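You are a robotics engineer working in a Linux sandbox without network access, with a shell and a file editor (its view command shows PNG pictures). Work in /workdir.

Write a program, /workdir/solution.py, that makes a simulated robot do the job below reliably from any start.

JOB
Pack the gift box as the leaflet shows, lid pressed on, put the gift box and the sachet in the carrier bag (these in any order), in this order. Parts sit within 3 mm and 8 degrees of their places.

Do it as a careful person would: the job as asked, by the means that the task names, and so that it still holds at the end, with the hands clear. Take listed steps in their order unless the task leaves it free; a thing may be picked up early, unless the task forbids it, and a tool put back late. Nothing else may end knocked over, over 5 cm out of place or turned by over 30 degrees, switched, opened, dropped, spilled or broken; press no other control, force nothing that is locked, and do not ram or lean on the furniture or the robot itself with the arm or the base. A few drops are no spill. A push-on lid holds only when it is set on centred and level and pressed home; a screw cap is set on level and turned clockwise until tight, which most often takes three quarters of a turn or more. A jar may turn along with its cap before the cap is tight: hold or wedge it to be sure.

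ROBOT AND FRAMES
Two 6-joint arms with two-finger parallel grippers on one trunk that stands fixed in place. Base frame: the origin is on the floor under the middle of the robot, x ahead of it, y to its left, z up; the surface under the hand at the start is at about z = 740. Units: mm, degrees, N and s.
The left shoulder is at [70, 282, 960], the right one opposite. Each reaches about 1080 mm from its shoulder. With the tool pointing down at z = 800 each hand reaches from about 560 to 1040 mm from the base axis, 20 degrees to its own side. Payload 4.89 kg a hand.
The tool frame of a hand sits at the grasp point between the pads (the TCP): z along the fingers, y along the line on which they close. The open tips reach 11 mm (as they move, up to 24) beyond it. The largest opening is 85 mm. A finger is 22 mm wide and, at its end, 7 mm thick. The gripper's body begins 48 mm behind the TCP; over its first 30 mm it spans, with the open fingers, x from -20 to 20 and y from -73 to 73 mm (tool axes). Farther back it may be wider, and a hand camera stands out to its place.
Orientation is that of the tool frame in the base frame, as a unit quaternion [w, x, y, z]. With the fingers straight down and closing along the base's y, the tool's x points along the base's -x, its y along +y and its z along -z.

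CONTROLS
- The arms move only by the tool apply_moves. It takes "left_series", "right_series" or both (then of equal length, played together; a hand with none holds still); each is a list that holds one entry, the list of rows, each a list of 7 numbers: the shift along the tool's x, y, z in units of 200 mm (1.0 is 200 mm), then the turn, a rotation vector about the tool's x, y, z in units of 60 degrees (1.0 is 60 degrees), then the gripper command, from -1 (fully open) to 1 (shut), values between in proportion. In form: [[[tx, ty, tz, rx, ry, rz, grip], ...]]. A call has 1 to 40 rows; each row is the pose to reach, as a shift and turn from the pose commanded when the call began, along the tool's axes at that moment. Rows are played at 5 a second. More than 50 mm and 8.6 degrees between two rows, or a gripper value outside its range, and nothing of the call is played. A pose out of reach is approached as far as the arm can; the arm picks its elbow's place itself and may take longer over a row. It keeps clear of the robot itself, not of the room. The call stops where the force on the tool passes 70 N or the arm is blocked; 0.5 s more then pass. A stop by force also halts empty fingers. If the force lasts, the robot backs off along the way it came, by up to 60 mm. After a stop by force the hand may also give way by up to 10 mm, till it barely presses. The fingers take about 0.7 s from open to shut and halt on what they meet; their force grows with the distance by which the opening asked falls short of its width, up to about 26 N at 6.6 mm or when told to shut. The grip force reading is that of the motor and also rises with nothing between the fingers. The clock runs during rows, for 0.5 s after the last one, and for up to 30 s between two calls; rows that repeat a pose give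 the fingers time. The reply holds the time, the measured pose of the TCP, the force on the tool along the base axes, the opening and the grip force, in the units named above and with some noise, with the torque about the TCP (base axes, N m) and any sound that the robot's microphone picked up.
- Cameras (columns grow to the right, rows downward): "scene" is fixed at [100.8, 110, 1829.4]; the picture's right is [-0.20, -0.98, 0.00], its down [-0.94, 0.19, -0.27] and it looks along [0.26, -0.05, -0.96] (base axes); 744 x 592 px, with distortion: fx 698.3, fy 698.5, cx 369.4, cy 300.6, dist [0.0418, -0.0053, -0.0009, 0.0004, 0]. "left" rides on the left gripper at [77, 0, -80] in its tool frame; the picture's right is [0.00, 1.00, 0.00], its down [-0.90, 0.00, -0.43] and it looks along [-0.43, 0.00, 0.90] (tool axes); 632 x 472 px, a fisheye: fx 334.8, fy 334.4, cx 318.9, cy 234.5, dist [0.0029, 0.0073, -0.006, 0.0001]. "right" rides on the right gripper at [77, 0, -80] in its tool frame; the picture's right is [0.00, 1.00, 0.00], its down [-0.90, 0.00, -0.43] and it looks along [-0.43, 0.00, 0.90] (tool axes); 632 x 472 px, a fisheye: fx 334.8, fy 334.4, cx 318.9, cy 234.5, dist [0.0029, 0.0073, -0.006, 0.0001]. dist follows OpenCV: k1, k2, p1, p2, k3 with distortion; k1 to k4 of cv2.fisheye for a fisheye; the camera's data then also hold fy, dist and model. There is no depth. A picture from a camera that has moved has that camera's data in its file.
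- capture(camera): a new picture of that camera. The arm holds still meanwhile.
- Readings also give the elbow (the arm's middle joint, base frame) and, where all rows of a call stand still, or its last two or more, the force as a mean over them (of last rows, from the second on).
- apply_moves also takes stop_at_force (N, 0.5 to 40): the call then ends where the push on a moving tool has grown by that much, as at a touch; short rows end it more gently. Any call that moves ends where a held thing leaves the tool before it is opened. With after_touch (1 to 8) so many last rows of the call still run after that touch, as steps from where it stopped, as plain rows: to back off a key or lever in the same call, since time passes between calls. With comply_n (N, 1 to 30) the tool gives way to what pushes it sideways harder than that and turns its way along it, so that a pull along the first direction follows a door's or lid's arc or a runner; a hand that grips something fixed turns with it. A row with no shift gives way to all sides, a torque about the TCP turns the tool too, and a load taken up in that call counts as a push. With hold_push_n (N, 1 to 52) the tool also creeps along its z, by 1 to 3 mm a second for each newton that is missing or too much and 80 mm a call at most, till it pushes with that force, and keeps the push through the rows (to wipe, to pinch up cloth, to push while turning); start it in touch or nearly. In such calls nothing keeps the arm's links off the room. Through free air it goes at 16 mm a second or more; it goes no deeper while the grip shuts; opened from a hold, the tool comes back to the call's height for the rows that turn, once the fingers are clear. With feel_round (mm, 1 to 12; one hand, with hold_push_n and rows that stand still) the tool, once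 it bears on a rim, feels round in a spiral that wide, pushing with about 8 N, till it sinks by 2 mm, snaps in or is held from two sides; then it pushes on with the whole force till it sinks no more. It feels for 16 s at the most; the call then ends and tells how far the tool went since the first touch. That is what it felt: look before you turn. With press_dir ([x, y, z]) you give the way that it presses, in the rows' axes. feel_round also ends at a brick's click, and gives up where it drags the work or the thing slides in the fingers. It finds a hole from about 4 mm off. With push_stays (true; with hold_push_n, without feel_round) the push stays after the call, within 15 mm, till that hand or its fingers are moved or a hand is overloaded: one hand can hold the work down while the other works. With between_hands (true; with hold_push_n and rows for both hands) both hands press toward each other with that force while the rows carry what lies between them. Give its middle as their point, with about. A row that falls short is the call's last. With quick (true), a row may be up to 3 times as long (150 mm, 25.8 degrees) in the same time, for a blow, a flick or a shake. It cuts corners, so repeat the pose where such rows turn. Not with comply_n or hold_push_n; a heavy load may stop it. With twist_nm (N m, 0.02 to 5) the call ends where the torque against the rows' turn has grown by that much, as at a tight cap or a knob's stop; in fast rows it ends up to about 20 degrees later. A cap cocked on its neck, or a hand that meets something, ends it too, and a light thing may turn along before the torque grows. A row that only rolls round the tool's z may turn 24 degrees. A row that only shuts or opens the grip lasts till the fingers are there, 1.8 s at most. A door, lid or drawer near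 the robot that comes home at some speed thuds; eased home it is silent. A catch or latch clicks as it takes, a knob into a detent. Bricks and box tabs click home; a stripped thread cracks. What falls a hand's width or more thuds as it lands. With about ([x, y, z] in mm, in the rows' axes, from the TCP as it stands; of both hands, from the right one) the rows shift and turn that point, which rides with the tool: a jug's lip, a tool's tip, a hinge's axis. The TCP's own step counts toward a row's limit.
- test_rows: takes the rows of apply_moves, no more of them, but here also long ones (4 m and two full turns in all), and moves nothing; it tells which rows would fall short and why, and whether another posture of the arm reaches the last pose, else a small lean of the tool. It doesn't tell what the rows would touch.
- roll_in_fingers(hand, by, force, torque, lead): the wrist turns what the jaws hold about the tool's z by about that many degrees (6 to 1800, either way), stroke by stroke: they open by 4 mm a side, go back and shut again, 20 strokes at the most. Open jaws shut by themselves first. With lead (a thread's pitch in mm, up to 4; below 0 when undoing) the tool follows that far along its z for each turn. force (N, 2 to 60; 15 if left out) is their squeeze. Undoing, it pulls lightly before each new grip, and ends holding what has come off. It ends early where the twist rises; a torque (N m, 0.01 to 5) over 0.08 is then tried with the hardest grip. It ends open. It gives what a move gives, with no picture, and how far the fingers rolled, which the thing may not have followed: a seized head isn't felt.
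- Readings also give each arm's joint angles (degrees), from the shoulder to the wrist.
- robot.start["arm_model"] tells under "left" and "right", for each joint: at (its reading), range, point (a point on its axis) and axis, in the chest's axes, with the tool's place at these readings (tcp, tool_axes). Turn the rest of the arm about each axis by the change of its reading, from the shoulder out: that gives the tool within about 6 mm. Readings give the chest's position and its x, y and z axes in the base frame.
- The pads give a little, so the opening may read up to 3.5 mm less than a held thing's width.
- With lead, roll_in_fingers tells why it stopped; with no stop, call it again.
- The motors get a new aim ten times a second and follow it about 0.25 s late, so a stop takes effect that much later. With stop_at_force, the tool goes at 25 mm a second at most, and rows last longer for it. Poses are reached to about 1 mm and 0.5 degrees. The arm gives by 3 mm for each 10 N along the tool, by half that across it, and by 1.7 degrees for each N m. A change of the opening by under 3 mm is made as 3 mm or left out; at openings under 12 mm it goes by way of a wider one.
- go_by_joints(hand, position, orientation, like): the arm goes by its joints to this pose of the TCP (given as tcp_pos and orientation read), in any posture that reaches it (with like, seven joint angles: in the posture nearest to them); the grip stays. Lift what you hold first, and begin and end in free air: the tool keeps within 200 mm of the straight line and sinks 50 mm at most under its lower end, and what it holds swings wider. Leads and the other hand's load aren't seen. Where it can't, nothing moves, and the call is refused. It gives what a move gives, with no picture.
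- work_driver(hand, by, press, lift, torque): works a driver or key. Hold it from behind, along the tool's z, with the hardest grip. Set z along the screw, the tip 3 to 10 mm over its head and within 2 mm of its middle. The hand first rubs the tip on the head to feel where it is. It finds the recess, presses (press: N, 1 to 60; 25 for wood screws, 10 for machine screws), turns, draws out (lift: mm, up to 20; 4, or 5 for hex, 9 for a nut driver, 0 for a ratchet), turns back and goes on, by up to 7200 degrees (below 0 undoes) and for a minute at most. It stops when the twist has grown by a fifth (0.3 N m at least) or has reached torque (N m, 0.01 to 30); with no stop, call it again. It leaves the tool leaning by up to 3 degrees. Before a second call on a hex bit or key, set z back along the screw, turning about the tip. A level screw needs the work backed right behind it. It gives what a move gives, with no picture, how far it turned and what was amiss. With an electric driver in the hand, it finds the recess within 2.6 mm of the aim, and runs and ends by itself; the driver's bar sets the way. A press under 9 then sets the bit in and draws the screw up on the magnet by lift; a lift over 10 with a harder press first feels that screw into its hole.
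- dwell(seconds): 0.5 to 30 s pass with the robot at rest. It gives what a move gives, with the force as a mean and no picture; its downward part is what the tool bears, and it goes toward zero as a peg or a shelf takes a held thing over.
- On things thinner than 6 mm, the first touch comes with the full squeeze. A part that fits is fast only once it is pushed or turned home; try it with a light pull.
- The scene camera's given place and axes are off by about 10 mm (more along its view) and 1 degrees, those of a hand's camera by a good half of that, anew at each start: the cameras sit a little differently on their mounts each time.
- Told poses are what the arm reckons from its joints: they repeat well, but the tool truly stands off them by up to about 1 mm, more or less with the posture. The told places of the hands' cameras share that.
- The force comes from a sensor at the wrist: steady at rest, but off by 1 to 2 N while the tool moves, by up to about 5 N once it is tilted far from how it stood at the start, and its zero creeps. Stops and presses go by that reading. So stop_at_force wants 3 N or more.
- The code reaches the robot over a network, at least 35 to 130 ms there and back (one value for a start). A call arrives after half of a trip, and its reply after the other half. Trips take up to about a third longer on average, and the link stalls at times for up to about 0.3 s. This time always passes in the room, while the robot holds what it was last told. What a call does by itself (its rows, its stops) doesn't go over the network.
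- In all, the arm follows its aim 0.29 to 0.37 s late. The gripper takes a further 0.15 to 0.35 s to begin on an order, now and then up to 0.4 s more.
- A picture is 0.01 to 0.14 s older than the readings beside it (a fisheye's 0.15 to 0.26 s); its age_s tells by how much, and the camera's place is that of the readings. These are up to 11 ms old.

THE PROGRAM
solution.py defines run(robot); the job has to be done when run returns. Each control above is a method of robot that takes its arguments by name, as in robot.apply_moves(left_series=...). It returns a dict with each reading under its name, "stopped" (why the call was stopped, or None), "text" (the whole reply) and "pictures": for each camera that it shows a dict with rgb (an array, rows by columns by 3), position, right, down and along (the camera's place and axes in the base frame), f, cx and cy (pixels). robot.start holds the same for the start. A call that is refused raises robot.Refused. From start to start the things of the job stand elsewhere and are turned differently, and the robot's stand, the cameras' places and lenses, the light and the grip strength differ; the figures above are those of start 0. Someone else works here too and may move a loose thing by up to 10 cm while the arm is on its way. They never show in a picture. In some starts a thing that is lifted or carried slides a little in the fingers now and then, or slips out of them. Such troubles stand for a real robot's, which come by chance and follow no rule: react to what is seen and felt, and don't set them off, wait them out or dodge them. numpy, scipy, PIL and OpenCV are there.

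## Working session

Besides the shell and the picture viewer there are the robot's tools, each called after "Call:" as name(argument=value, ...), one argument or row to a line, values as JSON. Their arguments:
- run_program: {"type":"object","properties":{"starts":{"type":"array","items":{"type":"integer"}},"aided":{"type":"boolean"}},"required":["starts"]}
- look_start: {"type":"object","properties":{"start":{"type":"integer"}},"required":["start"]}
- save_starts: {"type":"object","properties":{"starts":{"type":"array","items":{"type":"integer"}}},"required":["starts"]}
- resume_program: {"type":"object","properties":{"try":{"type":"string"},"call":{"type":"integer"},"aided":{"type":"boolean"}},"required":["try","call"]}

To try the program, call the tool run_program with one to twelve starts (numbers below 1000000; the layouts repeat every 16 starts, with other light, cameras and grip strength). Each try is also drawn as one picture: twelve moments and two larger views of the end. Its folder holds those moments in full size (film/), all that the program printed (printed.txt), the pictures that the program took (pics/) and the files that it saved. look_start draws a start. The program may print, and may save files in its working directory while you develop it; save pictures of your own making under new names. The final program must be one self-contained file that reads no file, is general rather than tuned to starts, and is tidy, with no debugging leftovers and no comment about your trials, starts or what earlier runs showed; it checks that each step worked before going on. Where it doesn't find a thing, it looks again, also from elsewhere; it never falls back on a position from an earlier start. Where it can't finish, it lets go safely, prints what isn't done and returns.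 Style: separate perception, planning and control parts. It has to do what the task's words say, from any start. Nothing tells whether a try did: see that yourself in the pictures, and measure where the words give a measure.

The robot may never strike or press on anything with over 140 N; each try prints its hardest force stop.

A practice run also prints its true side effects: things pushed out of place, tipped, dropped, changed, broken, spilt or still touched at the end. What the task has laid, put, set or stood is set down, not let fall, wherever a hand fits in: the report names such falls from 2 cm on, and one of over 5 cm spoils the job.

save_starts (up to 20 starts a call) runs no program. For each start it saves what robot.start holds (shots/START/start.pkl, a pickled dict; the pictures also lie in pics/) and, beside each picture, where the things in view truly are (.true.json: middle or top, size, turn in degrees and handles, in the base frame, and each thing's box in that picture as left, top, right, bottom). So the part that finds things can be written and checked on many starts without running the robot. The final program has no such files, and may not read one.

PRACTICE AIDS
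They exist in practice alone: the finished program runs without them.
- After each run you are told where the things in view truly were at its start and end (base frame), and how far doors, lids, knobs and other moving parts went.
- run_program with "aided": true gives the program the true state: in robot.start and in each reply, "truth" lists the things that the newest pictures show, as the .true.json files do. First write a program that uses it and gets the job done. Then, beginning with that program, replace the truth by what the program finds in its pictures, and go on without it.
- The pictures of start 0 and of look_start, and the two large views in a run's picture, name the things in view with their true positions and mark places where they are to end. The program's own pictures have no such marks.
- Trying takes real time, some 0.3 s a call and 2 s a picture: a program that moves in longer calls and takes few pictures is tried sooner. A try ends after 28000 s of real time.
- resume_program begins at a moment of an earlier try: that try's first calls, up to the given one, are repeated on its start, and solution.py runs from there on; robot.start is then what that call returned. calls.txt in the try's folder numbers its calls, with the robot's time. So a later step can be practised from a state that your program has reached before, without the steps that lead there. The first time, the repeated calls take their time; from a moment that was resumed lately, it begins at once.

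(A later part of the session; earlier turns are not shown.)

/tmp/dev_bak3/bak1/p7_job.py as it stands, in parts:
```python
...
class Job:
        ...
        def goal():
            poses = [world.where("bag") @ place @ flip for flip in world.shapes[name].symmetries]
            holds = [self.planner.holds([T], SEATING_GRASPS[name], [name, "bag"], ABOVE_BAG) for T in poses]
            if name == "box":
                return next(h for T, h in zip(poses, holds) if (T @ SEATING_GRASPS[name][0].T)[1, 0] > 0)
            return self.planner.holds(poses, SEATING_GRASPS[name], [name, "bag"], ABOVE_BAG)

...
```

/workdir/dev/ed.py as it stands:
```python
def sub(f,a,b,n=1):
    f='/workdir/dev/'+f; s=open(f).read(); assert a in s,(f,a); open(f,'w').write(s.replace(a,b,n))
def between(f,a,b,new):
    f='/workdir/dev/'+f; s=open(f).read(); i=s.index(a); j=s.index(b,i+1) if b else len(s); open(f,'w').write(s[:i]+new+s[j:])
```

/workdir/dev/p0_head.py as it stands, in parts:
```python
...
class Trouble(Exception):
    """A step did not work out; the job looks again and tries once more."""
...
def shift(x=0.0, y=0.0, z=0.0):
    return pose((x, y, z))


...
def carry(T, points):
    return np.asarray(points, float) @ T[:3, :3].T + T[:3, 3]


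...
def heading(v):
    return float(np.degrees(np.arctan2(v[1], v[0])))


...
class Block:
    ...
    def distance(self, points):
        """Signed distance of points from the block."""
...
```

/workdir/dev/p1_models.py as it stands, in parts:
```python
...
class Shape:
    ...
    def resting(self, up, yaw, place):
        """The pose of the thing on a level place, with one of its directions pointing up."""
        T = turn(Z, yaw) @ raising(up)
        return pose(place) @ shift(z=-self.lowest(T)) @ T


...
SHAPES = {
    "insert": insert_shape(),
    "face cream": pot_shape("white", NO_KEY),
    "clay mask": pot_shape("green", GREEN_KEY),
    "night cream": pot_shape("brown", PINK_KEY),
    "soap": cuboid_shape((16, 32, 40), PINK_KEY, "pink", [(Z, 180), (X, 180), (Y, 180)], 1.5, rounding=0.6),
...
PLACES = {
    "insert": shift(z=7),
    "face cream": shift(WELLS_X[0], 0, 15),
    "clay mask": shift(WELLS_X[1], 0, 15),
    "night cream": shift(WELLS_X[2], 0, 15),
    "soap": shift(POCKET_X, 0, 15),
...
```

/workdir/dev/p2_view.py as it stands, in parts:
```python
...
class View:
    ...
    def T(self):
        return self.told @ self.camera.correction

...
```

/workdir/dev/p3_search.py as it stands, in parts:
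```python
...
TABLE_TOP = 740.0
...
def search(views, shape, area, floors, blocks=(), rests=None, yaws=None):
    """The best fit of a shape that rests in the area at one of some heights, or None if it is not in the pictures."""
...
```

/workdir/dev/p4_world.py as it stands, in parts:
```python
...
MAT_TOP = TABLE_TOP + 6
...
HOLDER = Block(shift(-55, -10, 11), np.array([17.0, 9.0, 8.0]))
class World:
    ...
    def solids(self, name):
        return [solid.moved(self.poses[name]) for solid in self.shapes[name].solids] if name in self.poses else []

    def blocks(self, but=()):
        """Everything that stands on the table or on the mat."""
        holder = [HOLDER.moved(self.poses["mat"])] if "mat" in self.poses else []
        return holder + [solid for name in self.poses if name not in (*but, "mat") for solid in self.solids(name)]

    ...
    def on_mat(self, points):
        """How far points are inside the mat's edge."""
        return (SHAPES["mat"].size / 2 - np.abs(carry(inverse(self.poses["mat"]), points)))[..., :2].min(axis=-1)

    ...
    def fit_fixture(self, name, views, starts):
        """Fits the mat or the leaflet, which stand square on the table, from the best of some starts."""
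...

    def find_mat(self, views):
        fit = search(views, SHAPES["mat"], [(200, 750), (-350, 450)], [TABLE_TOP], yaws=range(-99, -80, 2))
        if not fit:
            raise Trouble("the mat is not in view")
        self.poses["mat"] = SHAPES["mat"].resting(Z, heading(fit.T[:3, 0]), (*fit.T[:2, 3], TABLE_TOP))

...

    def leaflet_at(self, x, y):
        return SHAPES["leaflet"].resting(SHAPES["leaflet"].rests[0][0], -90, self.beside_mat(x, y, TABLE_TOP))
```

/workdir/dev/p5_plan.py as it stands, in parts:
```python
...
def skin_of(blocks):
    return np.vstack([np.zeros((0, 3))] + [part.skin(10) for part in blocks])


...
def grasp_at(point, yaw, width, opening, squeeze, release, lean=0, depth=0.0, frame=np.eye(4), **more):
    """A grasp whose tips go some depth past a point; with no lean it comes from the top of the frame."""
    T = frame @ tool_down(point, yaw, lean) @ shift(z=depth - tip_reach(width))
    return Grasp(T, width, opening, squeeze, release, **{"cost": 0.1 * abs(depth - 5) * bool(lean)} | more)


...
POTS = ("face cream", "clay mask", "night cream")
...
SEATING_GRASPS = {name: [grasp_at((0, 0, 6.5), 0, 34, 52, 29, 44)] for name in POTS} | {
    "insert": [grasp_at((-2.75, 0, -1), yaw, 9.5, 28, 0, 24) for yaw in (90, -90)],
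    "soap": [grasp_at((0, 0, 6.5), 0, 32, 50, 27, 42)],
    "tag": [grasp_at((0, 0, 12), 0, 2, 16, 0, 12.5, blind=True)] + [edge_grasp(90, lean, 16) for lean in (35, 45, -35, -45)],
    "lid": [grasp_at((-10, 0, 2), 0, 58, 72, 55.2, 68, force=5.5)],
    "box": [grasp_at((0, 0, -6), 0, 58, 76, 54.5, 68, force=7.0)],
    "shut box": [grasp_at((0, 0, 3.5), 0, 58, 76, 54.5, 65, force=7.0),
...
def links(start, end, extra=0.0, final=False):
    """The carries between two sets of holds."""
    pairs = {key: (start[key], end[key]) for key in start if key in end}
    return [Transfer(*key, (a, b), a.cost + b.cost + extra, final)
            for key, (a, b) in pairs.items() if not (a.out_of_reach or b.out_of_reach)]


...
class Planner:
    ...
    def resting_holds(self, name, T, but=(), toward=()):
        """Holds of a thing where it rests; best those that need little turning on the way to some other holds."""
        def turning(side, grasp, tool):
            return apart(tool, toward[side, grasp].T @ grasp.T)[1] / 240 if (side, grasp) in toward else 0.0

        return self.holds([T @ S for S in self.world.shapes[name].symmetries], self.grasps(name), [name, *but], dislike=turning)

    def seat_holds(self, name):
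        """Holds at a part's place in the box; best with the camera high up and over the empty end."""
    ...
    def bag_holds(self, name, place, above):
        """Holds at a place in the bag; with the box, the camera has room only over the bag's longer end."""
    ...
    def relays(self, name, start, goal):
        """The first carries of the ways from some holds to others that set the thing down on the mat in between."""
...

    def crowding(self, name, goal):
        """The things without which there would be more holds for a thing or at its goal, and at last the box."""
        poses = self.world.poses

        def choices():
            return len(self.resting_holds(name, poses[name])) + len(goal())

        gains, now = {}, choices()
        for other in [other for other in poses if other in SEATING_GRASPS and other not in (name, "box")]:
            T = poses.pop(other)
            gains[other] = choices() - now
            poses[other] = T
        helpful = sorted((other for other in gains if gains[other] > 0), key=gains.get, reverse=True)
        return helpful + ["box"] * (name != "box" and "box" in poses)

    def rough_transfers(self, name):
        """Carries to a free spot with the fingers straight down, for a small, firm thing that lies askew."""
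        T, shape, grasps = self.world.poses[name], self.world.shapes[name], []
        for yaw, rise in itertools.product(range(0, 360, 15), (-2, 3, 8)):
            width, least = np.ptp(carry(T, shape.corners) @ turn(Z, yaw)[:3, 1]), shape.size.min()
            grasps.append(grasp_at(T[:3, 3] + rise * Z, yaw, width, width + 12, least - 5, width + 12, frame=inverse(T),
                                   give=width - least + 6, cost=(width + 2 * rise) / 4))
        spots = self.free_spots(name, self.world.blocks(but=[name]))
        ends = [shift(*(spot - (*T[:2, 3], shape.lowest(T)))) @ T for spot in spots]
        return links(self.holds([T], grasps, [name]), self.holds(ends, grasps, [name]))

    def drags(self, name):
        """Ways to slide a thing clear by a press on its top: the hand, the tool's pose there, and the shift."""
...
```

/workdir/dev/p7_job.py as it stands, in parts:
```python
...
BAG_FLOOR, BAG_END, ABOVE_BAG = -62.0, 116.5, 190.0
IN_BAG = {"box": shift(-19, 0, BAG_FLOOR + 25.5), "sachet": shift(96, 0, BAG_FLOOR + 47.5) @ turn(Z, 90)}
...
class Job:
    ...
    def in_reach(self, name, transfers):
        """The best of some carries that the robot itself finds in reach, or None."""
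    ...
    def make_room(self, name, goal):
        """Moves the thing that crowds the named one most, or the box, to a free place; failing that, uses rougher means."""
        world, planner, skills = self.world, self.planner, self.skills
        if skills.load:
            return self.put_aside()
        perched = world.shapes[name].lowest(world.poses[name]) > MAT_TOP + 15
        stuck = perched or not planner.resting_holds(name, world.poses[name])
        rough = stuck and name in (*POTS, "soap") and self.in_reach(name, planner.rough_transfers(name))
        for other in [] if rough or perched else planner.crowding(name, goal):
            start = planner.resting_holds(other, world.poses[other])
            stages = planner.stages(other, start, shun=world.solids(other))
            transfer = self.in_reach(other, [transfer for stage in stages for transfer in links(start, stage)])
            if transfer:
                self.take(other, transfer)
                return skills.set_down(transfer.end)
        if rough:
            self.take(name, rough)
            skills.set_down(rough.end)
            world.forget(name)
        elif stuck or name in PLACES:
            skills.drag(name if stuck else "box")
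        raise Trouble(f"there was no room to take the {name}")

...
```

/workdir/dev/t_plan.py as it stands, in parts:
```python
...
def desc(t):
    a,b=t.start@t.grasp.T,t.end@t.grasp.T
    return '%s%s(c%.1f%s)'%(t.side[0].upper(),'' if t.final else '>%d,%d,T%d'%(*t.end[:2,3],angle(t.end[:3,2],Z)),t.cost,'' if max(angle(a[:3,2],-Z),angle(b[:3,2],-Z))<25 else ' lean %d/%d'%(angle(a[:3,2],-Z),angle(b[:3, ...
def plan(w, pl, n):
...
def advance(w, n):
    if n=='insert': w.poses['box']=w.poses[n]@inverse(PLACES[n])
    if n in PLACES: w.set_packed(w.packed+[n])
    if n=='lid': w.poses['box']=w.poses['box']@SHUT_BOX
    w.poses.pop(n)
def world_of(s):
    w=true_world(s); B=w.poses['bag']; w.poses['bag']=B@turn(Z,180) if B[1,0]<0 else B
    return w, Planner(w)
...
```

```bash
cd /workdir && cat > /tmp/e.py <<'EOF'
exec(open('/workdir/dev/ed.py').read())
between('p5_plan.py','    def crowding(','    def rough_transfers(','''    def choices(self, name, goal, other, T=None):
        """How many holds there are for a thing and at its goal if another thing is at some pose, or away."""
        known = self.world.poses
        self.world.poses = {key: value for key, value in (known | {other: T}).items() if value is not None}
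        try:
            return len(self.resting_holds(name, known[name])) + len(goal())
        finally:
            self.world.poses = known

    def crowding(self, name, goal):
        """The things without which there would be more holds for a thing or at its goal, and at last the box."""
        poses = self.world.poses
        now = self.choices(name, goal, name, poses[name])
        gains = {other: self.choices(name, goal, other) - now for other in poses
                 if other in SEATING_GRASPS and other not in (name, "box")}
        helpful = sorted((other for other in gains if gains[other] > 0), key=gains.get, reverse=True)
        return helpful + ["box"] * (name != "box" and "box" in poses)

    def clearings(self, name, goal, other):
        """Carries of another thing to a free place; best those that leave the most holds for a thing and at its goal."""
        start = self.resting_holds(other, self.world.poses[other])
        stages = [stage for stage in self.stages(other, start, shun=self.world.solids(other)) if links(start, stage)]
        gains = [self.choices(name, goal, other, next(iter(stage.values())).T) for stage in stages]
        return [transfer for stage, gain in zip(stages, gains) for transfer in links(start, stage, -gain)]

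''')
sub('p7_job.py','''            start = planner.resting_holds(other, world.poses[other])
            stages = planner.stages(other, start, shun=world.solids(other))
            transfer = self.in_reach(other, [transfer for stage in stages for transfer in links(start, stage)])
''','''            transfer = self.in_reach(other, planner.clearings(name, goal, other))
''')
sub('p5_plan.py','''[grasp_at((0, 0, -6), 0, 58, 76, 54.5, 68, force=7.0)]''','''[grasp_at((0, 0, -6), 0, 58, 76, 54.5, 68, force=7.0, scrape=1.5)]''')
between('p4_world.py','    def find_mat(','    def leaflet_at(','''    def lay_mat(self, T):
        self.poses["mat"] = SHAPES["mat"].resting(Z, heading(T[:3, 0]), (*T[:2, 3], TABLE_TOP))

    def find_mat(self, views):
        fit = search(views, SHAPES["mat"], [(200, 750), (-350, 450)], [TABLE_TOP], yaws=range(-99, -80, 2))
        if not fit:
            raise Trouble("the mat is not in view")
        self.lay_mat(fit.T)

    def refit_mat(self, views):
        """Makes the mat's pose exact; its colour alone may have misled, so the places round it are tried too."""
        self.fit_fixture("mat", views, [shift(x, y) @ self.poses["mat"] for x in range(-140, 141, 35) for y in range(-70, 71, 35)])
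        self.lay_mat(self.poses["mat"])

''')
EOF
python3 /tmp/e.py; cat dev/t_plan.py; grep -h "mat fixture" runs/02[78]_*/log.txt | cut -c1-100 | head -24
```

```text
exec(open('/workdir/dev/lib.py').read())
def desc(t):
    a,b=t.start@t.grasp.T,t.end@t.grasp.T
    return '%s%s(c%.1f%s)'%(t.side[0].upper(),'' if t.final else '>%d,%d,T%d'%(*t.end[:2,3],angle(t.end[:3,2],Z)),t.cost,'' if max(angle(a[:3,2],-Z),angle(b[:3,2],-Z))<25 else ' lean %d/%d'%(angle(a[:3,2],-Z),angle(b[:3,2],-Z)))
def plan(w, pl, n):
    seq=[]
    for k in range(4):
        goal = pl.seat_holds(n) if n in PLACES else pl.bag_holds(n, IN_BAG[n], ABOVE_BAG)
        start = pl.resting_holds(n,w.poses[n],toward=goal)
        T = sorted(links(start, goal, final=True) or pl.relays(n,start,goal), key=lambda t:t.cost)
        if not T: seq.append('NONE(start %d goal %d)'%(len(start),len(goal))); break
        seq.append(desc(T[0])); w.poses[n]=T[0].end
        if T[0].final: break
    return seq
def advance(w, n):
    if n=='insert': w.poses['box']=w.poses[n]@inverse(PLACES[n])
    if n in PLACES: w.set_packed(w.packed+[n])
    if n=='lid': w.poses['box']=w.poses['box']@SHUT_BOX
    w.poses.pop(n)
def world_of(s):
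    w=true_world(s); B=w.poses['bag']; w.poses['bag']=B@turn(Z,180) if B[1,0]<0 else B
    return w, Planner(w)
if __name__=='__main__':
  for s in eval(sys.argv[1]):
    w,pl=world_of(s); t0=time.time(); o=[]
    for n in list(PLACES)+['box','sachet']:
        o.append(n[:3]+' '+' '.join(plan(w,pl,n))); advance(w,n)
    print(s%16,'%.0fs'%(time.time()-t0),'|'.join(o),flush=True)
mat fixture 0.66 [360.23 154.43 744.25] -91.05841703336097 [ 1.2  1.4 -6.7]
mat fixture 0.57 [456.7   10.42 743.3 ] -92.40640726172913 [ 0.7  2.4 -7.7]
mat fixture 0.65 [513.59  45.57 743.52] -88.41019449329183 [-0.4  0.6 -7.5]
mat fixture 0.75 [410.37 121.09 743.25] -88.22276273617229 [ 0.4 -0.9 -7.8]
mat fixture 0.67 [454.93  91.82 743.32] -88.94489831376633 [-1.1  0.8 -7.7]
mat fixture 0.76 [516.55 109.28 743.56] -90.0465701067788 [ 0.5  1.3 -7.4]
mat fixture 0.61 [511.44 -32.22 743.08] -91.67259711108265 [ 0.4  0.8 -7.9]
mat fixture 0.70 [466.94  42.51 743.16] -89.90917104380327 [-0.1  0.5 -7.8]
mat fixture 0.56 [398.1   51.18 743.55] -92.99554029777825 [ 1.1  1.2 -7.5]
mat fixture 0.81 [463.46  95.36 743.49] -92.26838826565309 [ 0.5  0.4 -7.5]
mat fixture 0.67 [465.67  51.08 743.16] -88.27268486161131 [-1.3  1.1 -7.8]
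mat fixture 0.82 [459.33 134.55 743.33] -88.18865869298354 [ 0.3  0.5 -7.7]
mat fixture 0.67 [360.23 154.51 744.03] -91.07826979652714 [ 1.2  1.5 -7. ]
mat fixture 0.75 [410.36 121.07 743.55] -88.25951592427619 [ 0.4 -0.9 -7.4]
mat fixture 0.65 [358.76 153.65 743.12] -91.1819970009709 [-0.2  0.6 -7.9]
mat fixture 0.82 [464.5  101.82 743.57] -91.01827764334442 [ 0.5  0.8 -7.4]
mat fixture 0.58 [367.49  58.69 743.72] -90.02520274459063 [ 1.5  0.7 -7.3]
mat fixture 0.57 [456.01   8.49 743.4 ] -92.32195068469849 [ 0.   0.5 -7.6]
mat fixture 0.65 [415.91  59.16 743.65] -90.0712676075939 [-0.1  1.2 -7.3]
mat fixture 0.61 [513.03  45.9  743.33] -88.43254152411271 [-1.   0.9 -7.7]
mat fixture 0.85 [465.93 158.5  743.13] -90.02746830454267 [-0.1  0.5 -7.9]
mat fixture 0.74 [410.74 122.12 743.3 ] -88.14178255201983 [ 0.7  0.1 -7.7]
mat fixture 0.66 [455.19  91.37 743.84] -89.02325948881003 [-0.8  0.4 -7.2]
mat fixture 0.78 [515.59 107.   744.08] -90.15207661247368 [-0.4 -1.  -6.9]
```

```bash
cd /workdir && cat > dev/t_dropplan.py <<'EOF'
__name__='x'
exec(open('/workdir/dev/t_plan.py').read())
rng=np.random.default_rng(int(sys.argv[1])); which=sys.argv[3].split(',')
def solve(w,pl,n):
    seq=[]; goalf=(lambda: pl.seat_holds(n)) if n in PLACES else (lambda: pl.bag_holds(n, IN_BAG[n], ABOVE_BAG))
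    for k in range(7):
        goal=goalf(); start=pl.resting_holds(n,w.poses[n],toward=goal)
        T=sorted(links(start, goal, final=True) or pl.relays(n,start,goal), key=lambda t:t.cost)
        if T:
            seq.append(desc(T[0])); w.poses[n]=T[0].end
            if T[0].final: return True,seq
            continue
        stuck=not start; rough=stuck and n in (*POTS,'soap') and pl.rough_transfers(n)
        for other in [] if rough else pl.crowding(n,goalf):
            T=sorted(pl.clearings(n,goalf,other),key=lambda t:t.cost)
            if T: seq.append('['+other+' '+desc(T[0])+']'); w.poses[other]=T[0].end; break
        else:
            if rough: t=min(rough,key=lambda t:t.cost); seq.append('rough'); w.poses[n]=t.end; continue
            nm=n if stuck else 'box'; D=pl.drags(nm)
            seq.append('drag %s (start %d goal %d)'%(nm,len(start),len(goal)) if D else 'NODRAG(start %d goal %d)'%(len(start),len(goal)))
            if not D: return False,seq
            w.poses[nm]=shift(*D[0][2])@w.poses[nm]
    return False,seq
for trial in range(int(sys.argv[2])):
    s=int(rng.integers(16,32)); w,pl=world_of(s); w.lay_mat(w.poses['mat']); n=which[rng.integers(len(which))]; t0=time.time()
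    for m in list(PLACES)+['box','sachet']:
        if m==n: break
        plan(w,pl,m); advance(w,m)
    sh=w.shapes[n]; p0=w.poses.pop(n)[:3,3]; p1=w.poses['box' if n in PLACES else 'bag'][:3,3]; B=w.blocks(); skin=skin_of(sh.solids)
    for _ in range(500):
        p=p0+rng.uniform(0,1)**2*(p1-p0)+rng.normal(size=3)*30; p[2]=MAT_TOP if w.on_mat(p)>0 else TABLE_TOP
        up=sh.rests[rng.integers(len(sh.rests)) if n!='tag' else 1][0]*(rng.choice([1,-1]) if n=='tag' else 1)
        T=sh.resting(up,rng.uniform(0,360),p)
        if min(b.distance(carry(T,skin)).min() for b in B)>0.5: break
    w.poses[n]=T; ok,seq=solve(w,pl,n)
    print('ok  ' if ok else 'FAIL',s%16,n,p.round(),up.round(1),'%.0fs'%(time.time()-t0),' '.join(seq),flush=True)
EOF
(timeout 550 python3 dev/t_dropplan.py 1 40 tag > /tmp/o1.txt 2>&1 &  timeout 550 python3 dev/t_dropplan.py 2 40 "face cream,clay mask,night cream,soap,sachet,lid,insert" > /tmp/o2.txt 2>&1; wait); cut -c1-220 /tmp/o1.txt; grep -c . /tmp/o2.txt; grep "FAIL\|\[[a-z]\|drag\|rough" /tmp/o2.txt | cut -c1-260
```

```text
ok   7 tag [448. -45. 746.] [0. 1. 0.] 67s [lid R>512,200,T89(c-12.5 lean 45/45)] [box L>452,-130,T0(c-19.2)] R(c5.6 lean 44/45)
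ok   11 tag [359.  43. 746.] [0. 1. 0.] 88s R>351,223,T89(c10.5) L(c7.0 lean 54/34)
FAIL 9 tag [401. 175. 746.] [0. 1. 0.] 49s NODRAG(start 0 goal 10)
ok   8 tag [406. 238. 746.] [0. 1. 0.] 56s L>369,269,T89(c10.0) L(c6.4 lean 54/35)
ok   14 tag [511.  57. 746.] [-0. -1. -0.] 87s [lid L>529,195,T0(c-5.9)] drag box (start 4 goal 2) drag box (start 4 goal 2) drag box (start 4 goal 2) [box R>574,-60,T0(c-9.5)] R(c4.2 lean 45/45)
FAIL 11 tag [387.  34. 746.] [0. 1. 0.] 77s NODRAG(start 0 goal 4)
ok   8 tag [424. 154. 746.] [-0. -1. -0.] 51s L>369,269,T89(c10.0) L(c6.4 lean 54/35)
ok   3 tag [454.   3. 746.] [-0. -1. -0.] 73s [lid R>466,147,T89(c-16.7 lean 44/45)] [box R>451,-138,T0(c-16.5)] [lid R>556,-138,T89(c-22.7 lean 45/45)] R(c4.6 lean 45/45)
12
```

```bash
cd /workdir && cat /tmp/o2.txt | cut -c1-200; cat > /tmp/t.py <<'EOF'
__name__='x'
exec(open('/workdir/dev/t_plan.py').read())
import cProfile,pstats
for s,p in ((25,(401,175,746)),(27,(387,34,746))):
    w,pl=world_of(s); w.lay_mat(w.poses['mat'])
    for m in list(PLACES)[:5]: plan(w,pl,m); advance(w,m)
    print({n:(T[:3,3].round(),round(heading(T[:3,0]))) for n,T in w.poses.items()}, carry(w.poses['mat'],HOLDER.T[:3,3]))
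    for yaw in range(0,180,30):
        w.poses['tag']=SHAPES['tag'].resting(Y,yaw,p)
        print(yaw,len(pl.resting_holds('tag',w.poses['tag'])),len(pl.drags('tag')),len(pl.resting_holds('box',w.poses['box'])))
pr=cProfile.Profile(); pr.enable(); goal=pl.seat_holds('tag'); w.poses['tag']=SHAPES['tag'].resting(Y,0,(400,250,746)); pl.relays('tag',pl.resting_holds('tag',w.poses['tag']),goal); pr.disable()
pstats.Stats(pr).sort_stats('tottime').print_stats(8)
EOF
python3 /tmp/t.py
```

```text
ok   13 clay mask [426. 208. 746.] [-0. -0. -1.] 60s L>326,193,T89(c9.1 lean 44/45) L>491,148,T0(c2.2 lean 44/44) R(c-0.2)
ok   11 soap [337.  56. 746.] [0. 1. 0.] 135s R>351,-47,T89(c6.8) L>336,-122,T0(c2.7 lean 44/44) R(c0.2)
ok   10 face cream [546. 140. 746.] [0. 0. 1.] 2s L(c-0.1)
ok   14 insert [506. -57. 746.] [1. 0. 0.] 4s R>499,-90,T0(c3.6 lean 45/45) R(c0.1)
ok   9 soap [233. 258. 746.] [0. 0. 1.] 25s L>419,3,T0(c0.6 lean 30/30) L(c-0.2)
ok   13 sachet [513.  27. 746.] [ 0.   1.  -0.2] 45s L>371,-17,T99(c7.7) L>371,-17,T0(c3.4 lean 54/44) R(c0.2)
ok   7 clay mask [340. 163. 746.] [1. 0. 0.] 55s L>437,5,T89(c8.8) L>437,5,T0(c2.4 lean 44/44) R(c-0.1)
ok   1 soap [447.  97. 746.] [1. 0. 0.] 52s R>531,211,T89(c11.1 lean 30/30) L>531,211,T0(c3.6 lean 44/45) L(c0.1)
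ok   14 sachet [536. 259. 746.] [ 0.   1.  -0.2] 41s L>454,-30,T0(c3.4 lean 54/44) R(c0.2)
ok   7 face cream [514. 129. 746.] [0. 0. 1.] 2s R(c-0.2)
ok   5 lid [ 307. -107.  746.] [1. 0. 0.] 62s L>337,-100,T89(c9.1 lean 44/44) R>337,-25,T0(c2.7 lean 45/45) R(c0.3)
ok   12 soap [431. 246. 746.] [1. 0. 0.] 60s L>531,128,T89(c8.9) L>471,173,T0(c3.4 lean 30/59) R(c-0.0)
{'mat': (array([359., 153., 743.]), -91), 'leaflet': (array([596.,  67., 874.]), -90), 'bag': (array([ 381., -272.,  802.]), 90), 'box': (array([401., 123., 755.]), -178), 'lid': (array([249.,  -0., 766.]), 89), 'sachet': (array([415., 383., 793.]), 147), 'tag': (array([350., 208., 766.]), 89)} [349.96 208.17 754.  ]
0 8 0 2
30 0 0 2
60 0 0 2
90 0 0 2
120 0 0 2
150 3 0 2
{'mat': (array([366.,  58., 743.]), -90), 'leaflet': (array([ 596., -104.,  874.]), -90), 'bag': (array([ 381., -372.,  802.]), 90), 'box': (array([454.,  -9., 755.]), -83), 'lid': (array([230., -47., 767.]), 77), 'sachet': (array([461., 203., 794.]), 82), 'tag': (array([355., 114., 766.]), 90)} [356. 113. 754.]
0 0 0 2
30 0 0 2
60 3 0 2
90 10 0 2
120 8 0 2
150 0 0 2
         2185665 function calls in 10.163 seconds

   Ordered by: internal time
   List reduced from 159 to 8 due to restriction <8>

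   ncalls  tottime  percall  cumtime  percall filename:lineno(function)
   174436    4.257    0.000    4.257    0.000 {method 'reduce' of 'numpy.ufunc' objects}
    52442    2.357    0.000    7.248    0.000 sol:133(distance)
     3180    0.308    0.000    1.855    0.001 sol:1198(posture)
    54094    0.171    0.000    7.595    0.000 sol:1248(<genexpr>)
```

```bash
cd /workdir; ls dev; wc -l dev/p*_*.py dev/dbg.py; cat dev/build.sh; ls runs | tail -15
```

```text
bak1
bak2
bak3
bak4
base.py
brief.sh
build.sh
cal6.pkl
cal_survey.pkl
cam.py
collect.py
colours.pkl
dbg.py
dropbuild.sh
ed.py
fix6L.npy
fix6R.npy
lib.py
mech.py
mech2.py
mech3.py
p0_head.py
p1_models.py
p2_view.py
p3_search.py
p4_world.py
p5_plan.py
p6_control.py
p7_job.py
slips.py
stats.py
survey.py
t_cal.py
t_col.py
t_dropplan.py
t_dump.py
t_flip.py
t_held.py
t_key.py
t_plan.py
t_sach.py
world16.pkl
world17.pkl
world18.pkl
world19.pkl
world20.pkl
world21.pkl
world22.pkl
world23.pkl
world24.pkl
world25.pkl
world26.pkl
world27.pkl
world28.pkl
world29.pkl
world30.pkl
world31.pkl
x_drag.py
x_drop.py
x_flat.py
x_wiggle.py
xbuild.sh
   175 dev/p0_head.py
   314 dev/p1_models.py
   264 dev/p2_view.py
   213 dev/p3_search.py
   210 dev/p4_world.py
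   423 dev/p5_plan.py
   373 dev/p6_control.py
   400 dev/p7_job.py
    46 dev/dbg.py
  2418 total
#!/bin/sh
cd /workdir && cat dev/p[0-7]_*.py dev/dbg.py > solution.py && python -c "import ast;ast.parse(open('solution.py').read())" && wc -l solution.py
027_start118
027_start119
027_start120
028_start105
028_start112
028_start121
028_start122
028_start123
028_start124
028_start125
028_start126
028_start127
028_start128
028_start129
028_start130
```

```bash
cd /workdir; cat dev/p5_plan.py
```

```text
# ======================================================================================
# Planning
# ======================================================================================

# ---- The arm and the room it needs ---------------------------------------------------

SIDES = {"left": 1, "right": -1}
UPPER_ARM, FOREARM = 425.0, 392.0
ARM_RADII = np.array([50.0, 62, 62, 62, 55, 58, 62, 72])


@dataclass
class Posture:
    points: np.ndarray
    shoulder: np.ndarray
    bearing: float
    roll: float


def posture(side, T):
    """Points along the arm, its bearing and the wrist's roll for a tool pose; None if out of reach."""
    sign, tool_x, tool_z = SIDES[side], T[:3, 0], T[:3, 2]
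    base, wrist3 = np.array([60.0, 420.0 * sign, 960.0]), T[:3, 3] - 242 * tool_z
    radius = np.linalg.norm((wrist3 - base)[:2])
    bearing = heading(wrist3 - base) + sign * np.degrees(np.arcsin(134 / max(radius, 134)))
    across = turn(Z, bearing)[:3, 1]
    link = unit(np.cross(tool_z, across))
    wrist2 = wrist3 - 100 * link
    wrist1 = wrist2 + 127 * sign * across
    span = np.linalg.norm(wrist1 - base)
    roll = sign * heading([-link @ tool_x, np.cross(link, tool_x) @ tool_z])
    if radius < 190 or not 170 < span < 800 or abs(tool_z @ across) > 0.9:
        return None
    along, line = (UPPER_ARM ** 2 - FOREARM ** 2 + span ** 2) / (2 * span), unit(wrist1 - base)
    elbow = base + along * line + np.sqrt(UPPER_ARM ** 2 - along ** 2) * np.cross(line, across)
    points = np.array([wrist3 + 45 * tool_z, wrist3, wrist2, *np.linspace(wrist1, elbow, 5)])
    return Posture(points, base - 138 * sign * across, bearing, roll)


def arm_blocks(side, T):
    """The room that an arm takes, with the distance that the other arm has to keep."""
    arm = posture(side, T)
    base = np.array([60.0, 420.0 * SIDES[side], 960.0])
    elbow = arm.points[-1] + arm.shoulder - base
    return [block((-90, -120, -330), (140, 120, 60)).moved(T), rod(arm.points[3], arm.points[-1], 90),
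            rod(arm.shoulder + 90 * unit(arm.shoulder - elbow), elbow, 110), rod(base - 300 * Z, base + 110 * Z, 110)]


@functools.cache
def gripper_skin(opening):
    """Points on the gripper, and the extra room that each needs; the finger ends come first."""
    parts = finger_blocks(opening)
    ends = np.vstack([part.skin(6) for part in parts[:4]])
    rest = np.vstack([part.skin(14) for part in parts[4:] + PALM + CAMERA_HOUSING])
    return np.vstack([ends, rest]), np.concatenate([np.zeros(len(ends)), np.full(len(rest), 3.0)])


def skin_of(blocks):
    return np.vstack([np.zeros((0, 3))] + [part.skin(10) for part in blocks])


def clearance(side, T, opening, blocks, load=skin_of([])):
    """The least distance of the arm, the gripper and its load from the blocks; negative if out of reach."""
    arm = posture(side, T)
    if arm is None or abs(arm.roll) > 170:
        return -1e3
    skin, extra = gripper_skin(round(opening))
    points = np.vstack([carry(T, skin), carry(T, load), arm.points])
    extra = np.concatenate([extra, np.zeros(len(load)), ARM_RADII])
    return min((part.distance(points) - extra).min() for part in blocks)


def eased(start, end, step, spin=None):
    """Poses on a straight line that start and end gently; step is the most mm for a row."""
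    between, degrees = orientation_path(start, end, spin)
    length = np.linalg.norm(end[:3, 3] - start[:3, 3])
    count = int(np.ceil(max(length / step, degrees / 7.5, 1e-3) * 1.5))
    t = np.arange(1, count + 1) / count
    return [pose(start[:3, 3] + s * (end[:3, 3] - start[:3, 3]), between(s)) for s in t * t * (3 - 2 * t)]


def path_through(side, stops, step):
    """Poses from stop to stop; the wrist goes the way round that its joint allows."""
    path = []
    for start, end in zip(stops, stops[1:]):
        a, b = posture(side, start), posture(side, end)
        spin = b.bearing - a.bearing + SIDES[side] * (b.roll - a.roll) if a and b else None
        if max(apart(start, end)) > 0.05:
            path += eased(start, end, step, spin)
    return path or stops[-1:]


def at_height(T, z):
    return pose((*T[:2, 3], z), T[:3, :3])


# ---- Grasps --------------------------------------------------------------------------

@dataclass(eq=False)
class Grasp:
    """The tool's pose in a thing's frame, the width held, and the openings to come with, to hold and to let go.

    The hold needs some force, the thing may give by some mm in it, and the tips may be aimed some mm into the table.
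    In a blind grasp the camera cannot measure the thing, because it is edge on or squeezed out of shape.
    """
    T: np.ndarray
    width: float
    opening: float
    squeeze: float
    release: float
    cost: float = 0.0
    force: float = 8.0
    give: float = 6.0
    scrape: float = 0.0
    blind: bool = False


def grasp_at(point, yaw, width, opening, squeeze, release, lean=0, depth=0.0, frame=np.eye(4), **more):
    """A grasp whose tips go some depth past a point; with no lean it comes from the top of the frame."""
    T = frame @ tool_down(point, yaw, lean) @ shift(z=depth - tip_reach(width))
    return Grasp(T, width, opening, squeeze, release, **{"cost": 0.1 * abs(depth - 5) * bool(lean)} | more)


def leaning_grasps(point, yaw, width, opening, depths, **more):
    """Grasps from all sides round one closing line, to stand up or turn what has toppled."""
    leans = [sign * lean for lean in (30, 45, 60, 90, 120, 135, 150) for sign in (1, -1)] + [180]
    return [grasp_at(point, yaw, width, opening, width - 5, min(width + 12, opening), lean, depth, scrape=1.5, **more)
            for lean in leans for depth in depths]


def endwise_grasp(yaw):
    """A grasp of a lying pot or soap by its two ends, for where its sides are crowded."""
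    return grasp_at((0, 0, 0), 0, 40, 56, 35, 52, depth=4, frame=turn(Z, yaw) @ turn(X, 90) @ turn(Y, 90), cost=2.0)


def edge_grasp(yaw, lean, height):
    """A light grasp of the lying tag by its side edges; one corner of each pad reaches round, at some height."""
    t = np.radians(lean)
    point = (0, np.sign(lean * yaw) * (11 * abs(np.cos(t)) - 3), height - 11 * abs(np.sin(t)) * np.sign(round(np.cos(t), 3)))
    return grasp_at(point, yaw, 34, 46, 31, 42, lean, force=3.5, scrape=4.5, cost=1.0)


def upending_grasps(name, **more):
    """Grasps of a long thing from its four sides.

    Those that lean to its front end stand it on its back end, and from there lay it down on any side.
    Those near its ends serve where its middle is crowded.
    """
    length, width, height = SHAPES[name].size
    sides = [(0, width, height), (180, width, height), (90, height, width), (-90, height, width)]
    spots = [(0, 45, 0.2), (0, 0, 0.0), (length / 2 - 10, 0, 6.0), (10 - length / 2, 0, 6.0)]
    return [grasp_at((x, 0, max(up / 2 - 11, 6)), 0, across, across + 16, across - 3, across + 12, lean, 7, turn(X, roll),
                     cost=cost, **more) for roll, across, up in sides for x, lean, cost in spots if roll or lean or x]


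POTS = ("face cream", "clay mask", "night cream")
# The grasps that fit the room at a thing's final place. The card lid bears only a light squeeze.
SEATING_GRASPS = {name: [grasp_at((0, 0, 6.5), 0, 34, 52, 29, 44)] for name in POTS} | {
    "insert": [grasp_at((-2.75, 0, -1), yaw, 9.5, 28, 0, 24) for yaw in (90, -90)],
    "soap": [grasp_at((0, 0, 6.5), 0, 32, 50, 27, 42)],
    "tag": [grasp_at((0, 0, 12), 0, 2, 16, 0, 12.5, blind=True)] + [edge_grasp(90, lean, 16) for lean in (35, 45, -35, -45)],
    "lid": [grasp_at((-10, 0, 2), 0, 58, 72, 55.2, 68, force=5.5)],
    "box": [grasp_at((0, 0, -6), 0, 58, 76, 54.5, 68, force=7.0, scrape=1.5)],
    "shut box": [grasp_at((0, 0, 3.5), 0, 58, 76, 54.5, 65, force=7.0),
                 grasp_at((0, 0, 7), 0, 51, 69, 47.5, 58, frame=turn(X, 90), force=7.0, cost=2.0)],
    "sachet": [grasp_at((0, 0, 30.5), 0, 2.5, 34, 0, 13, blind=True)],
}
OTHER_GRASPS = {name: leaning_grasps((0, 0, 0), 0, 34, 52, [5]) + [endwise_grasp(0)] for name in POTS} | {
    "soap": (leaning_grasps((0, 0, 0), 0, 32, 48, [4, -4]) + leaning_grasps((0, 0, 0), 90, 16, 32, [4])
             + [grasp_at((0, 0, 6.5), 90, 16, 32, 11, 28), endwise_grasp(0), endwise_grasp(90)]),
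    "tag": [edge_grasp(90, sign * lean, 0) for lean in (60, 90, 120) for sign in (1, -1)],
    "insert": upending_grasps("insert"),
    "lid": upending_grasps("lid", force=5.5),
    "sachet": leaning_grasps((0, 0, -26), 90, 71, WIDEST, [6], force=4.0, give=14.0, blind=True),
}


@dataclass
class Hold:
    """A pose of a thing at which one hand has room for one grasp."""
    T: np.ndarray
    cost: float
    out_of_reach: bool = False


@dataclass
class Transfer:
    """One carry of a thing from hold to hold; it is final if it ends at the thing's goal."""
    side: str
    grasp: Grasp
    holds: tuple
    cost: float
    final: bool

    @property
    def start(self):
        return self.holds[0].T

    @property
    def end(self):
        return self.holds[1].T


def links(start, end, extra=0.0, final=False):
    """The carries between two sets of holds."""
    pairs = {key: (start[key], end[key]) for key in start if key in end}
    return [Transfer(*key, (a, b), a.cost + b.cost + extra, final)
            for key, (a, b) in pairs.items() if not (a.out_of_reach or b.out_of_reach)]


def cheapest(transfers):
    return min((transfer.cost for transfer in transfers), default=np.inf)


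HOVER = 75.0
SAFE_HEIGHT = 880.0
# How far a carried thing may slide down in the fingers and still be held.
SLIDE = 25.0


class Planner:
    """Finds routes, viewpoints and carries in the world as it is known."""

    def __init__(self, world):
        self.world = world

    def parking(self, side):
        if side == "left":
            return tool_down((270, 690, 1080))
        wall = self.world.side_wall
        return tool_down((310, -330 if wall is None else min(wall + 230, -300), 1070))

    def obstacles(self, side, but=()):
        other = "right" if side == "left" else "left"
        return self.world.fixtures() + self.world.blocks(but) + arm_blocks(other, self.parking(other))

    def routes(self, side, start, end, opening, load):
        """Free ways from pose to pose, the shortest first: to some height, across, and on to the end."""
        blocks, skin = self.obstacles(side), skin_of(load)
        tight = min(8, *(clearance(side, T, opening, blocks, skin) for T in (start, end))) - 1
        lowest = max(min(start[2, 3], end[2, 3]), 0 if load else SAFE_HEIGHT)
        heights = [lowest + rise for rise in (0, 20, 45, 75, 110, 150, 200, 250) if not rise or lowest + rise < 1100]
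        middle = self.world.beside_mat(0, -40) if "mat" in self.world.poses else np.array([420.0, 0, 0])
        detours = [[], [middle - 40 * X], [middle + 60 * X]]

        def free(stops, need, sag=0.0):
            return all(clearance(side, shift(z=-sag) @ T, opening, blocks, skin) >= need for T in path_through(side, stops, 35))

        margins = [(18, SLIDE * bool(load)), (tight, 0), (min(tight, 3), 0)]
        for (wanted, sag), detour, height in itertools.product(dict.fromkeys(margins), detours, heights):
            up, down = (at_height(T, height if detour else max(height, T[2, 3])) for T in (start, end))
            halfway = path_through(side, [up, down], 45)
            across = [up, *(pose(point + height * Z, halfway[len(halfway) // 2][:3, :3]) for point in detour), down]
            if (all(free(stops, min(tight, wanted)) for stops in ([start, up], [down, end])) and free(across, wanted)
                    and (not sag or free(across, 3, sag))):
                yield [start, *across, end]

    def viewpoint(self, side, target, yaw, pitch, distance, load):
        """A free pose from which the camera sees the target, or None."""
        blocks, skin = self.obstacles(side), skin_of(load)
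        for farther, swing in itertools.product((0, 40, 90), (0, 20, -20)):
            T = tool_down((0, 0, 0), yaw + swing, pitch)
            T[:3, 3] = target - carry(T, CAMERA_MOUNT[:3, 3] + (distance + farther) * unit([-0.3, 0, 0.95]))
            if T[2, 3] > 850 and clearance(side, T, WIDEST, blocks, skin) > 18:
                return T
        return None

    def grip_room(self, side, T, grasp, blocks, above=40.0):
        """The clearance for coming to a tool pose, shutting there, and lifting."""
        room, T = np.inf, shift(z=grasp.scrape) @ T
        for A, opening in ((T, grasp.opening), (T, grasp.width), (T @ shift(z=-30), grasp.opening),
                           (T @ shift(z=-HOVER), grasp.opening), (shift(z=above) @ T, grasp.width)):
            if room > 0:
                room = min(room, clearance(side, A, opening, blocks))
        return room

    def holds(self, poses, grasps, but, above=40.0, dislike=lambda side, grasp, tool: 0.0):
        """For each hand and grasp, the best of some equal poses of a thing."""
        found = {}
        for side in SIDES:
            blocks = self.obstacles(side, but)
            for T, grasp in itertools.product(poses, grasps):
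                tool = T @ grasp.T
                lean = angle(tool[:3, 2], -Z)
                arm = posture(side, tool) if lean < 63 and abs(tool[2, 1]) < 0.4 else None
                if arm is None:
                    continue
                crossing = max(0.0, -SIDES[side] * tool[1, 3] - 100)
                cost = (grasp.cost / 2 + (lean / 45) ** 2 + (arm.roll / 160) ** 4 + abs(arm.roll) / 400
                        + (crossing / 250) ** 2 + dislike(side, grasp, tool))
                best = found[side, grasp].cost if (side, grasp) in found else np.inf
                if cost < best:
                    room = self.grip_room(side, tool, grasp, blocks, above)
                    cost += (max(0.0, 12 - room) / 8) ** 2
                    if room > 1.5 and cost < best:
                        found[side, grasp] = Hold(T, cost)
        return found

    def grasps(self, name):
        shut = name == "box" and "lid" in self.world.packed
        return SEATING_GRASPS["shut box" if shut else name] + OTHER_GRASPS.get(name, [])

    def resting_holds(self, name, T, but=(), toward=()):
        """Holds of a thing where it rests; best those that need little turning on the way to some other holds."""
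        def turning(side, grasp, tool):
            return apart(tool, toward[side, grasp].T @ grasp.T)[1] / 240 if (side, grasp) in toward else 0.0

        return self.holds([T @ S for S in self.world.shapes[name].symmetries], self.grasps(name), [name, *but], dislike=turning)

    def seat_holds(self, name):
        """Holds at a part's place in the box; best with the camera high up and over the empty end."""
        box = self.world.where("box")
        poses = [box @ flip @ PLACES[name] for flip in self.world.shapes["box"].symmetries]
        if name != "insert":
            poses.append(poses[0] @ turn(Z, 180))
        camera_side = box[:3, 0] * (name not in ("insert", "lid")) + 3 * Z

        def dislike(side, grasp, tool):
            over_parts = tool[:3, 2] @ box[:3, 0] > 0.3
            return np.inf if over_parts else -0.5 * tool[:3, 0] @ camera_side

        return self.holds(poses, SEATING_GRASPS[name], [name, "box"], 90, dislike)

    def bag_holds(self, name, place, above):
        """Holds at a place in the bag; with the box, the camera has room only over the bag's longer end."""
        bag = self.world.where("bag")

        def dislike(side, grasp, tool):
            return np.inf if tool[:3, 0] @ bag[:3, 0] < -0.5 else 0.0

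        rolls = (0, -90) if name == "box" else (0,)
        poses = [bag @ place @ flip @ turn(X, roll) for flip in self.world.shapes[name].symmetries for roll in rolls]
        return self.holds(poses, self.grasps(name)[:len(rolls)], [name, "bag"], above, dislike)

    def free_spots(self, name, blocks):
        """A few places on the mat with the most room round them."""
        reach = np.linalg.norm(self.world.shapes[name].size[:2]) / 2
        grid = np.array([self.world.beside_mat(x, y, MAT_TOP) for x in range(-120, 121, 15) for y in range(-240, 241, 15)])
        grid = grid[self.world.on_mat(grid) > min(reach + 15, 70)]
        room = np.min([part.distance(grid + 12 * Z) for part in blocks], axis=0) - min(reach, 45)
        merit = np.where(room > 8, np.minimum(room, 70) - 0.1 * np.linalg.norm(grid[:, :2] - (450, 0), axis=1), -np.inf)
        spots = []
        while len(spots) < 3 and np.isfinite(merit.max()):
            spots.append(grid[merit.argmax()])
            merit[np.linalg.norm(grid - spots[-1], axis=1) < 70] = -np.inf
        return spots

    def stages(self, name, start, shun=()):
        """Holds at free spots, with the thing upright, turned by a right angle, or the way up that it starts."""
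        shape, blocks = self.world.shapes[name], self.world.blocks(but=[name]) + list(shun)
        rests = shape.rests[:2] + [(up, period) for up, period in shape.rests[2:]
                                   if any(hold.T[2, :3] @ up > 0.9 for hold in start.values())]
        poses = [shape.resting(up, yaw, spot) for spot in self.free_spots(name, blocks) for up, period in rests
                 for yaw in range(0, (360 if abs(up[2]) < 0.9 else period) or 1, 45)]
        skin = skin_of(shape.solids)
        return [self.resting_holds(name, T) for T in poses
                if min(part.distance(carry(T, skin)).min() for part in blocks) > 10
                and self.world.on_mat(carry(T, shape.corners)).min() > 0]

    def relays(self, name, start, goal):
        """The first carries of the ways from some holds to others that set the thing down on the mat in between."""
        stages = self.stages(name, start) if start and goal else []
        if name == "tag":
            stages = [{key: hold for key, hold in stage.items() if hold.T[2, 2] < 0.5} for stage in stages]
        to_go = [cheapest(links(stage, goal)) for stage in stages]
        for _ in range(2):
            to_go = [min(to_go[k], *(cheapest(links(stage, other, 4 + cost)) for other, cost in zip(stages, to_go)))
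                     for k, stage in enumerate(stages)]
        return [transfer for stage, cost in zip(stages, to_go) if np.isfinite(cost) for transfer in links(start, stage, cost)]

    def choices(self, name, goal, other, T=None):
        """How many holds there are for a thing and at its goal if another thing is at some pose, or away."""
        known = self.world.poses
        self.world.poses = {key: value for key, value in (known | {other: T}).items() if value is not None}
        try:
            return len(self.resting_holds(name, known[name])) + len(goal())
        finally:
            self.world.poses = known

    def crowding(self, name, goal):
        """The things without which there would be more holds for a thing or at its goal, and at last the box."""
        poses = self.world.poses
        now = self.choices(name, goal, name, poses[name])
        gains = {other: self.choices(name, goal, other) - now for other in poses
                 if other in SEATING_GRASPS and other not in (name, "box")}
        helpful = sorted((other for other in gains if gains[other] > 0), key=gains.get, reverse=True)
        return helpful + ["box"] * (name != "box" and "box" in poses)

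    def clearings(self, name, goal, other):
        """Carries of another thing to a free place; best those that leave the most holds for a thing and at its goal."""
        start = self.resting_holds(other, self.world.poses[other])
        stages = [stage for stage in self.stages(other, start, shun=self.world.solids(other)) if links(start, stage)]
        gains = [self.choices(name, goal, other, next(iter(stage.values())).T) for stage in stages]
        return [transfer for stage, gain in zip(stages, gains) for transfer in links(start, stage, -gain)]

    def rough_transfers(self, name):
        """Carries to a free spot with the fingers straight down, for a small, firm thing that lies askew."""
        T, shape, grasps = self.world.poses[name], self.world.shapes[name], []
        for yaw, rise in itertools.product(range(0, 360, 15), (-2, 3, 8)):
            width, least = np.ptp(carry(T, shape.corners) @ turn(Z, yaw)[:3, 1]), shape.size.min()
            grasps.append(grasp_at(T[:3, 3] + rise * Z, yaw, width, width + 12, least - 5, width + 12, frame=inverse(T),
                                   give=width - least + 6, cost=(width + 2 * rise) / 4))
        spots = self.free_spots(name, self.world.blocks(but=[name]))
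        ends = [shift(*(spot - (*T[:2, 3], shape.lowest(T)))) @ T for spot in spots]
        return links(self.holds([T], grasps, [name]), self.holds(ends, grasps, [name]))

    def drags(self, name):
        """Ways to slide a thing clear by a press on its top: the hand, the tool's pose there, and the shift."""
        T, shape, others = self.world.where(name), self.world.shapes[name], self.world.blocks(but=[name])
        skin = carry(T, skin_of(shape.solids))
        longest = heading(T[:3, np.argmax(shape.size * np.linalg.norm(T[:2, :3], axis=0))])

        def merit(way):
            room = sum(min(25, *(part.distance(skin + share * way).min() for part in others)) for share in (0.3, 0.6, 1))
            return room + 0.1 * self.world.on_mat(T[:3, 3] + way)

        way = max((50 * turn(Z, longest + bearing)[:3, 0] for bearing in range(0, 360, 90)), key=merit)
        behind = T[:3, 3] + 0.4 * ((skin - T[:3, 3]) @ unit(way)).min() * unit(way)
        tools = [tool_down((*behind[:2], skin[:, 2].max() + tip_reach(0)), longest + yaw) for yaw in (90, -90, 0, 180)]
        return [(side, tool, way) for tool in tools for side in sorted(SIDES, key=lambda side: -SIDES[side] * T[1, 3])
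                if min(clearance(side, A, 0, self.obstacles(side, [name])) for A in (tool, shift(*way) @ tool)) > 3]
```

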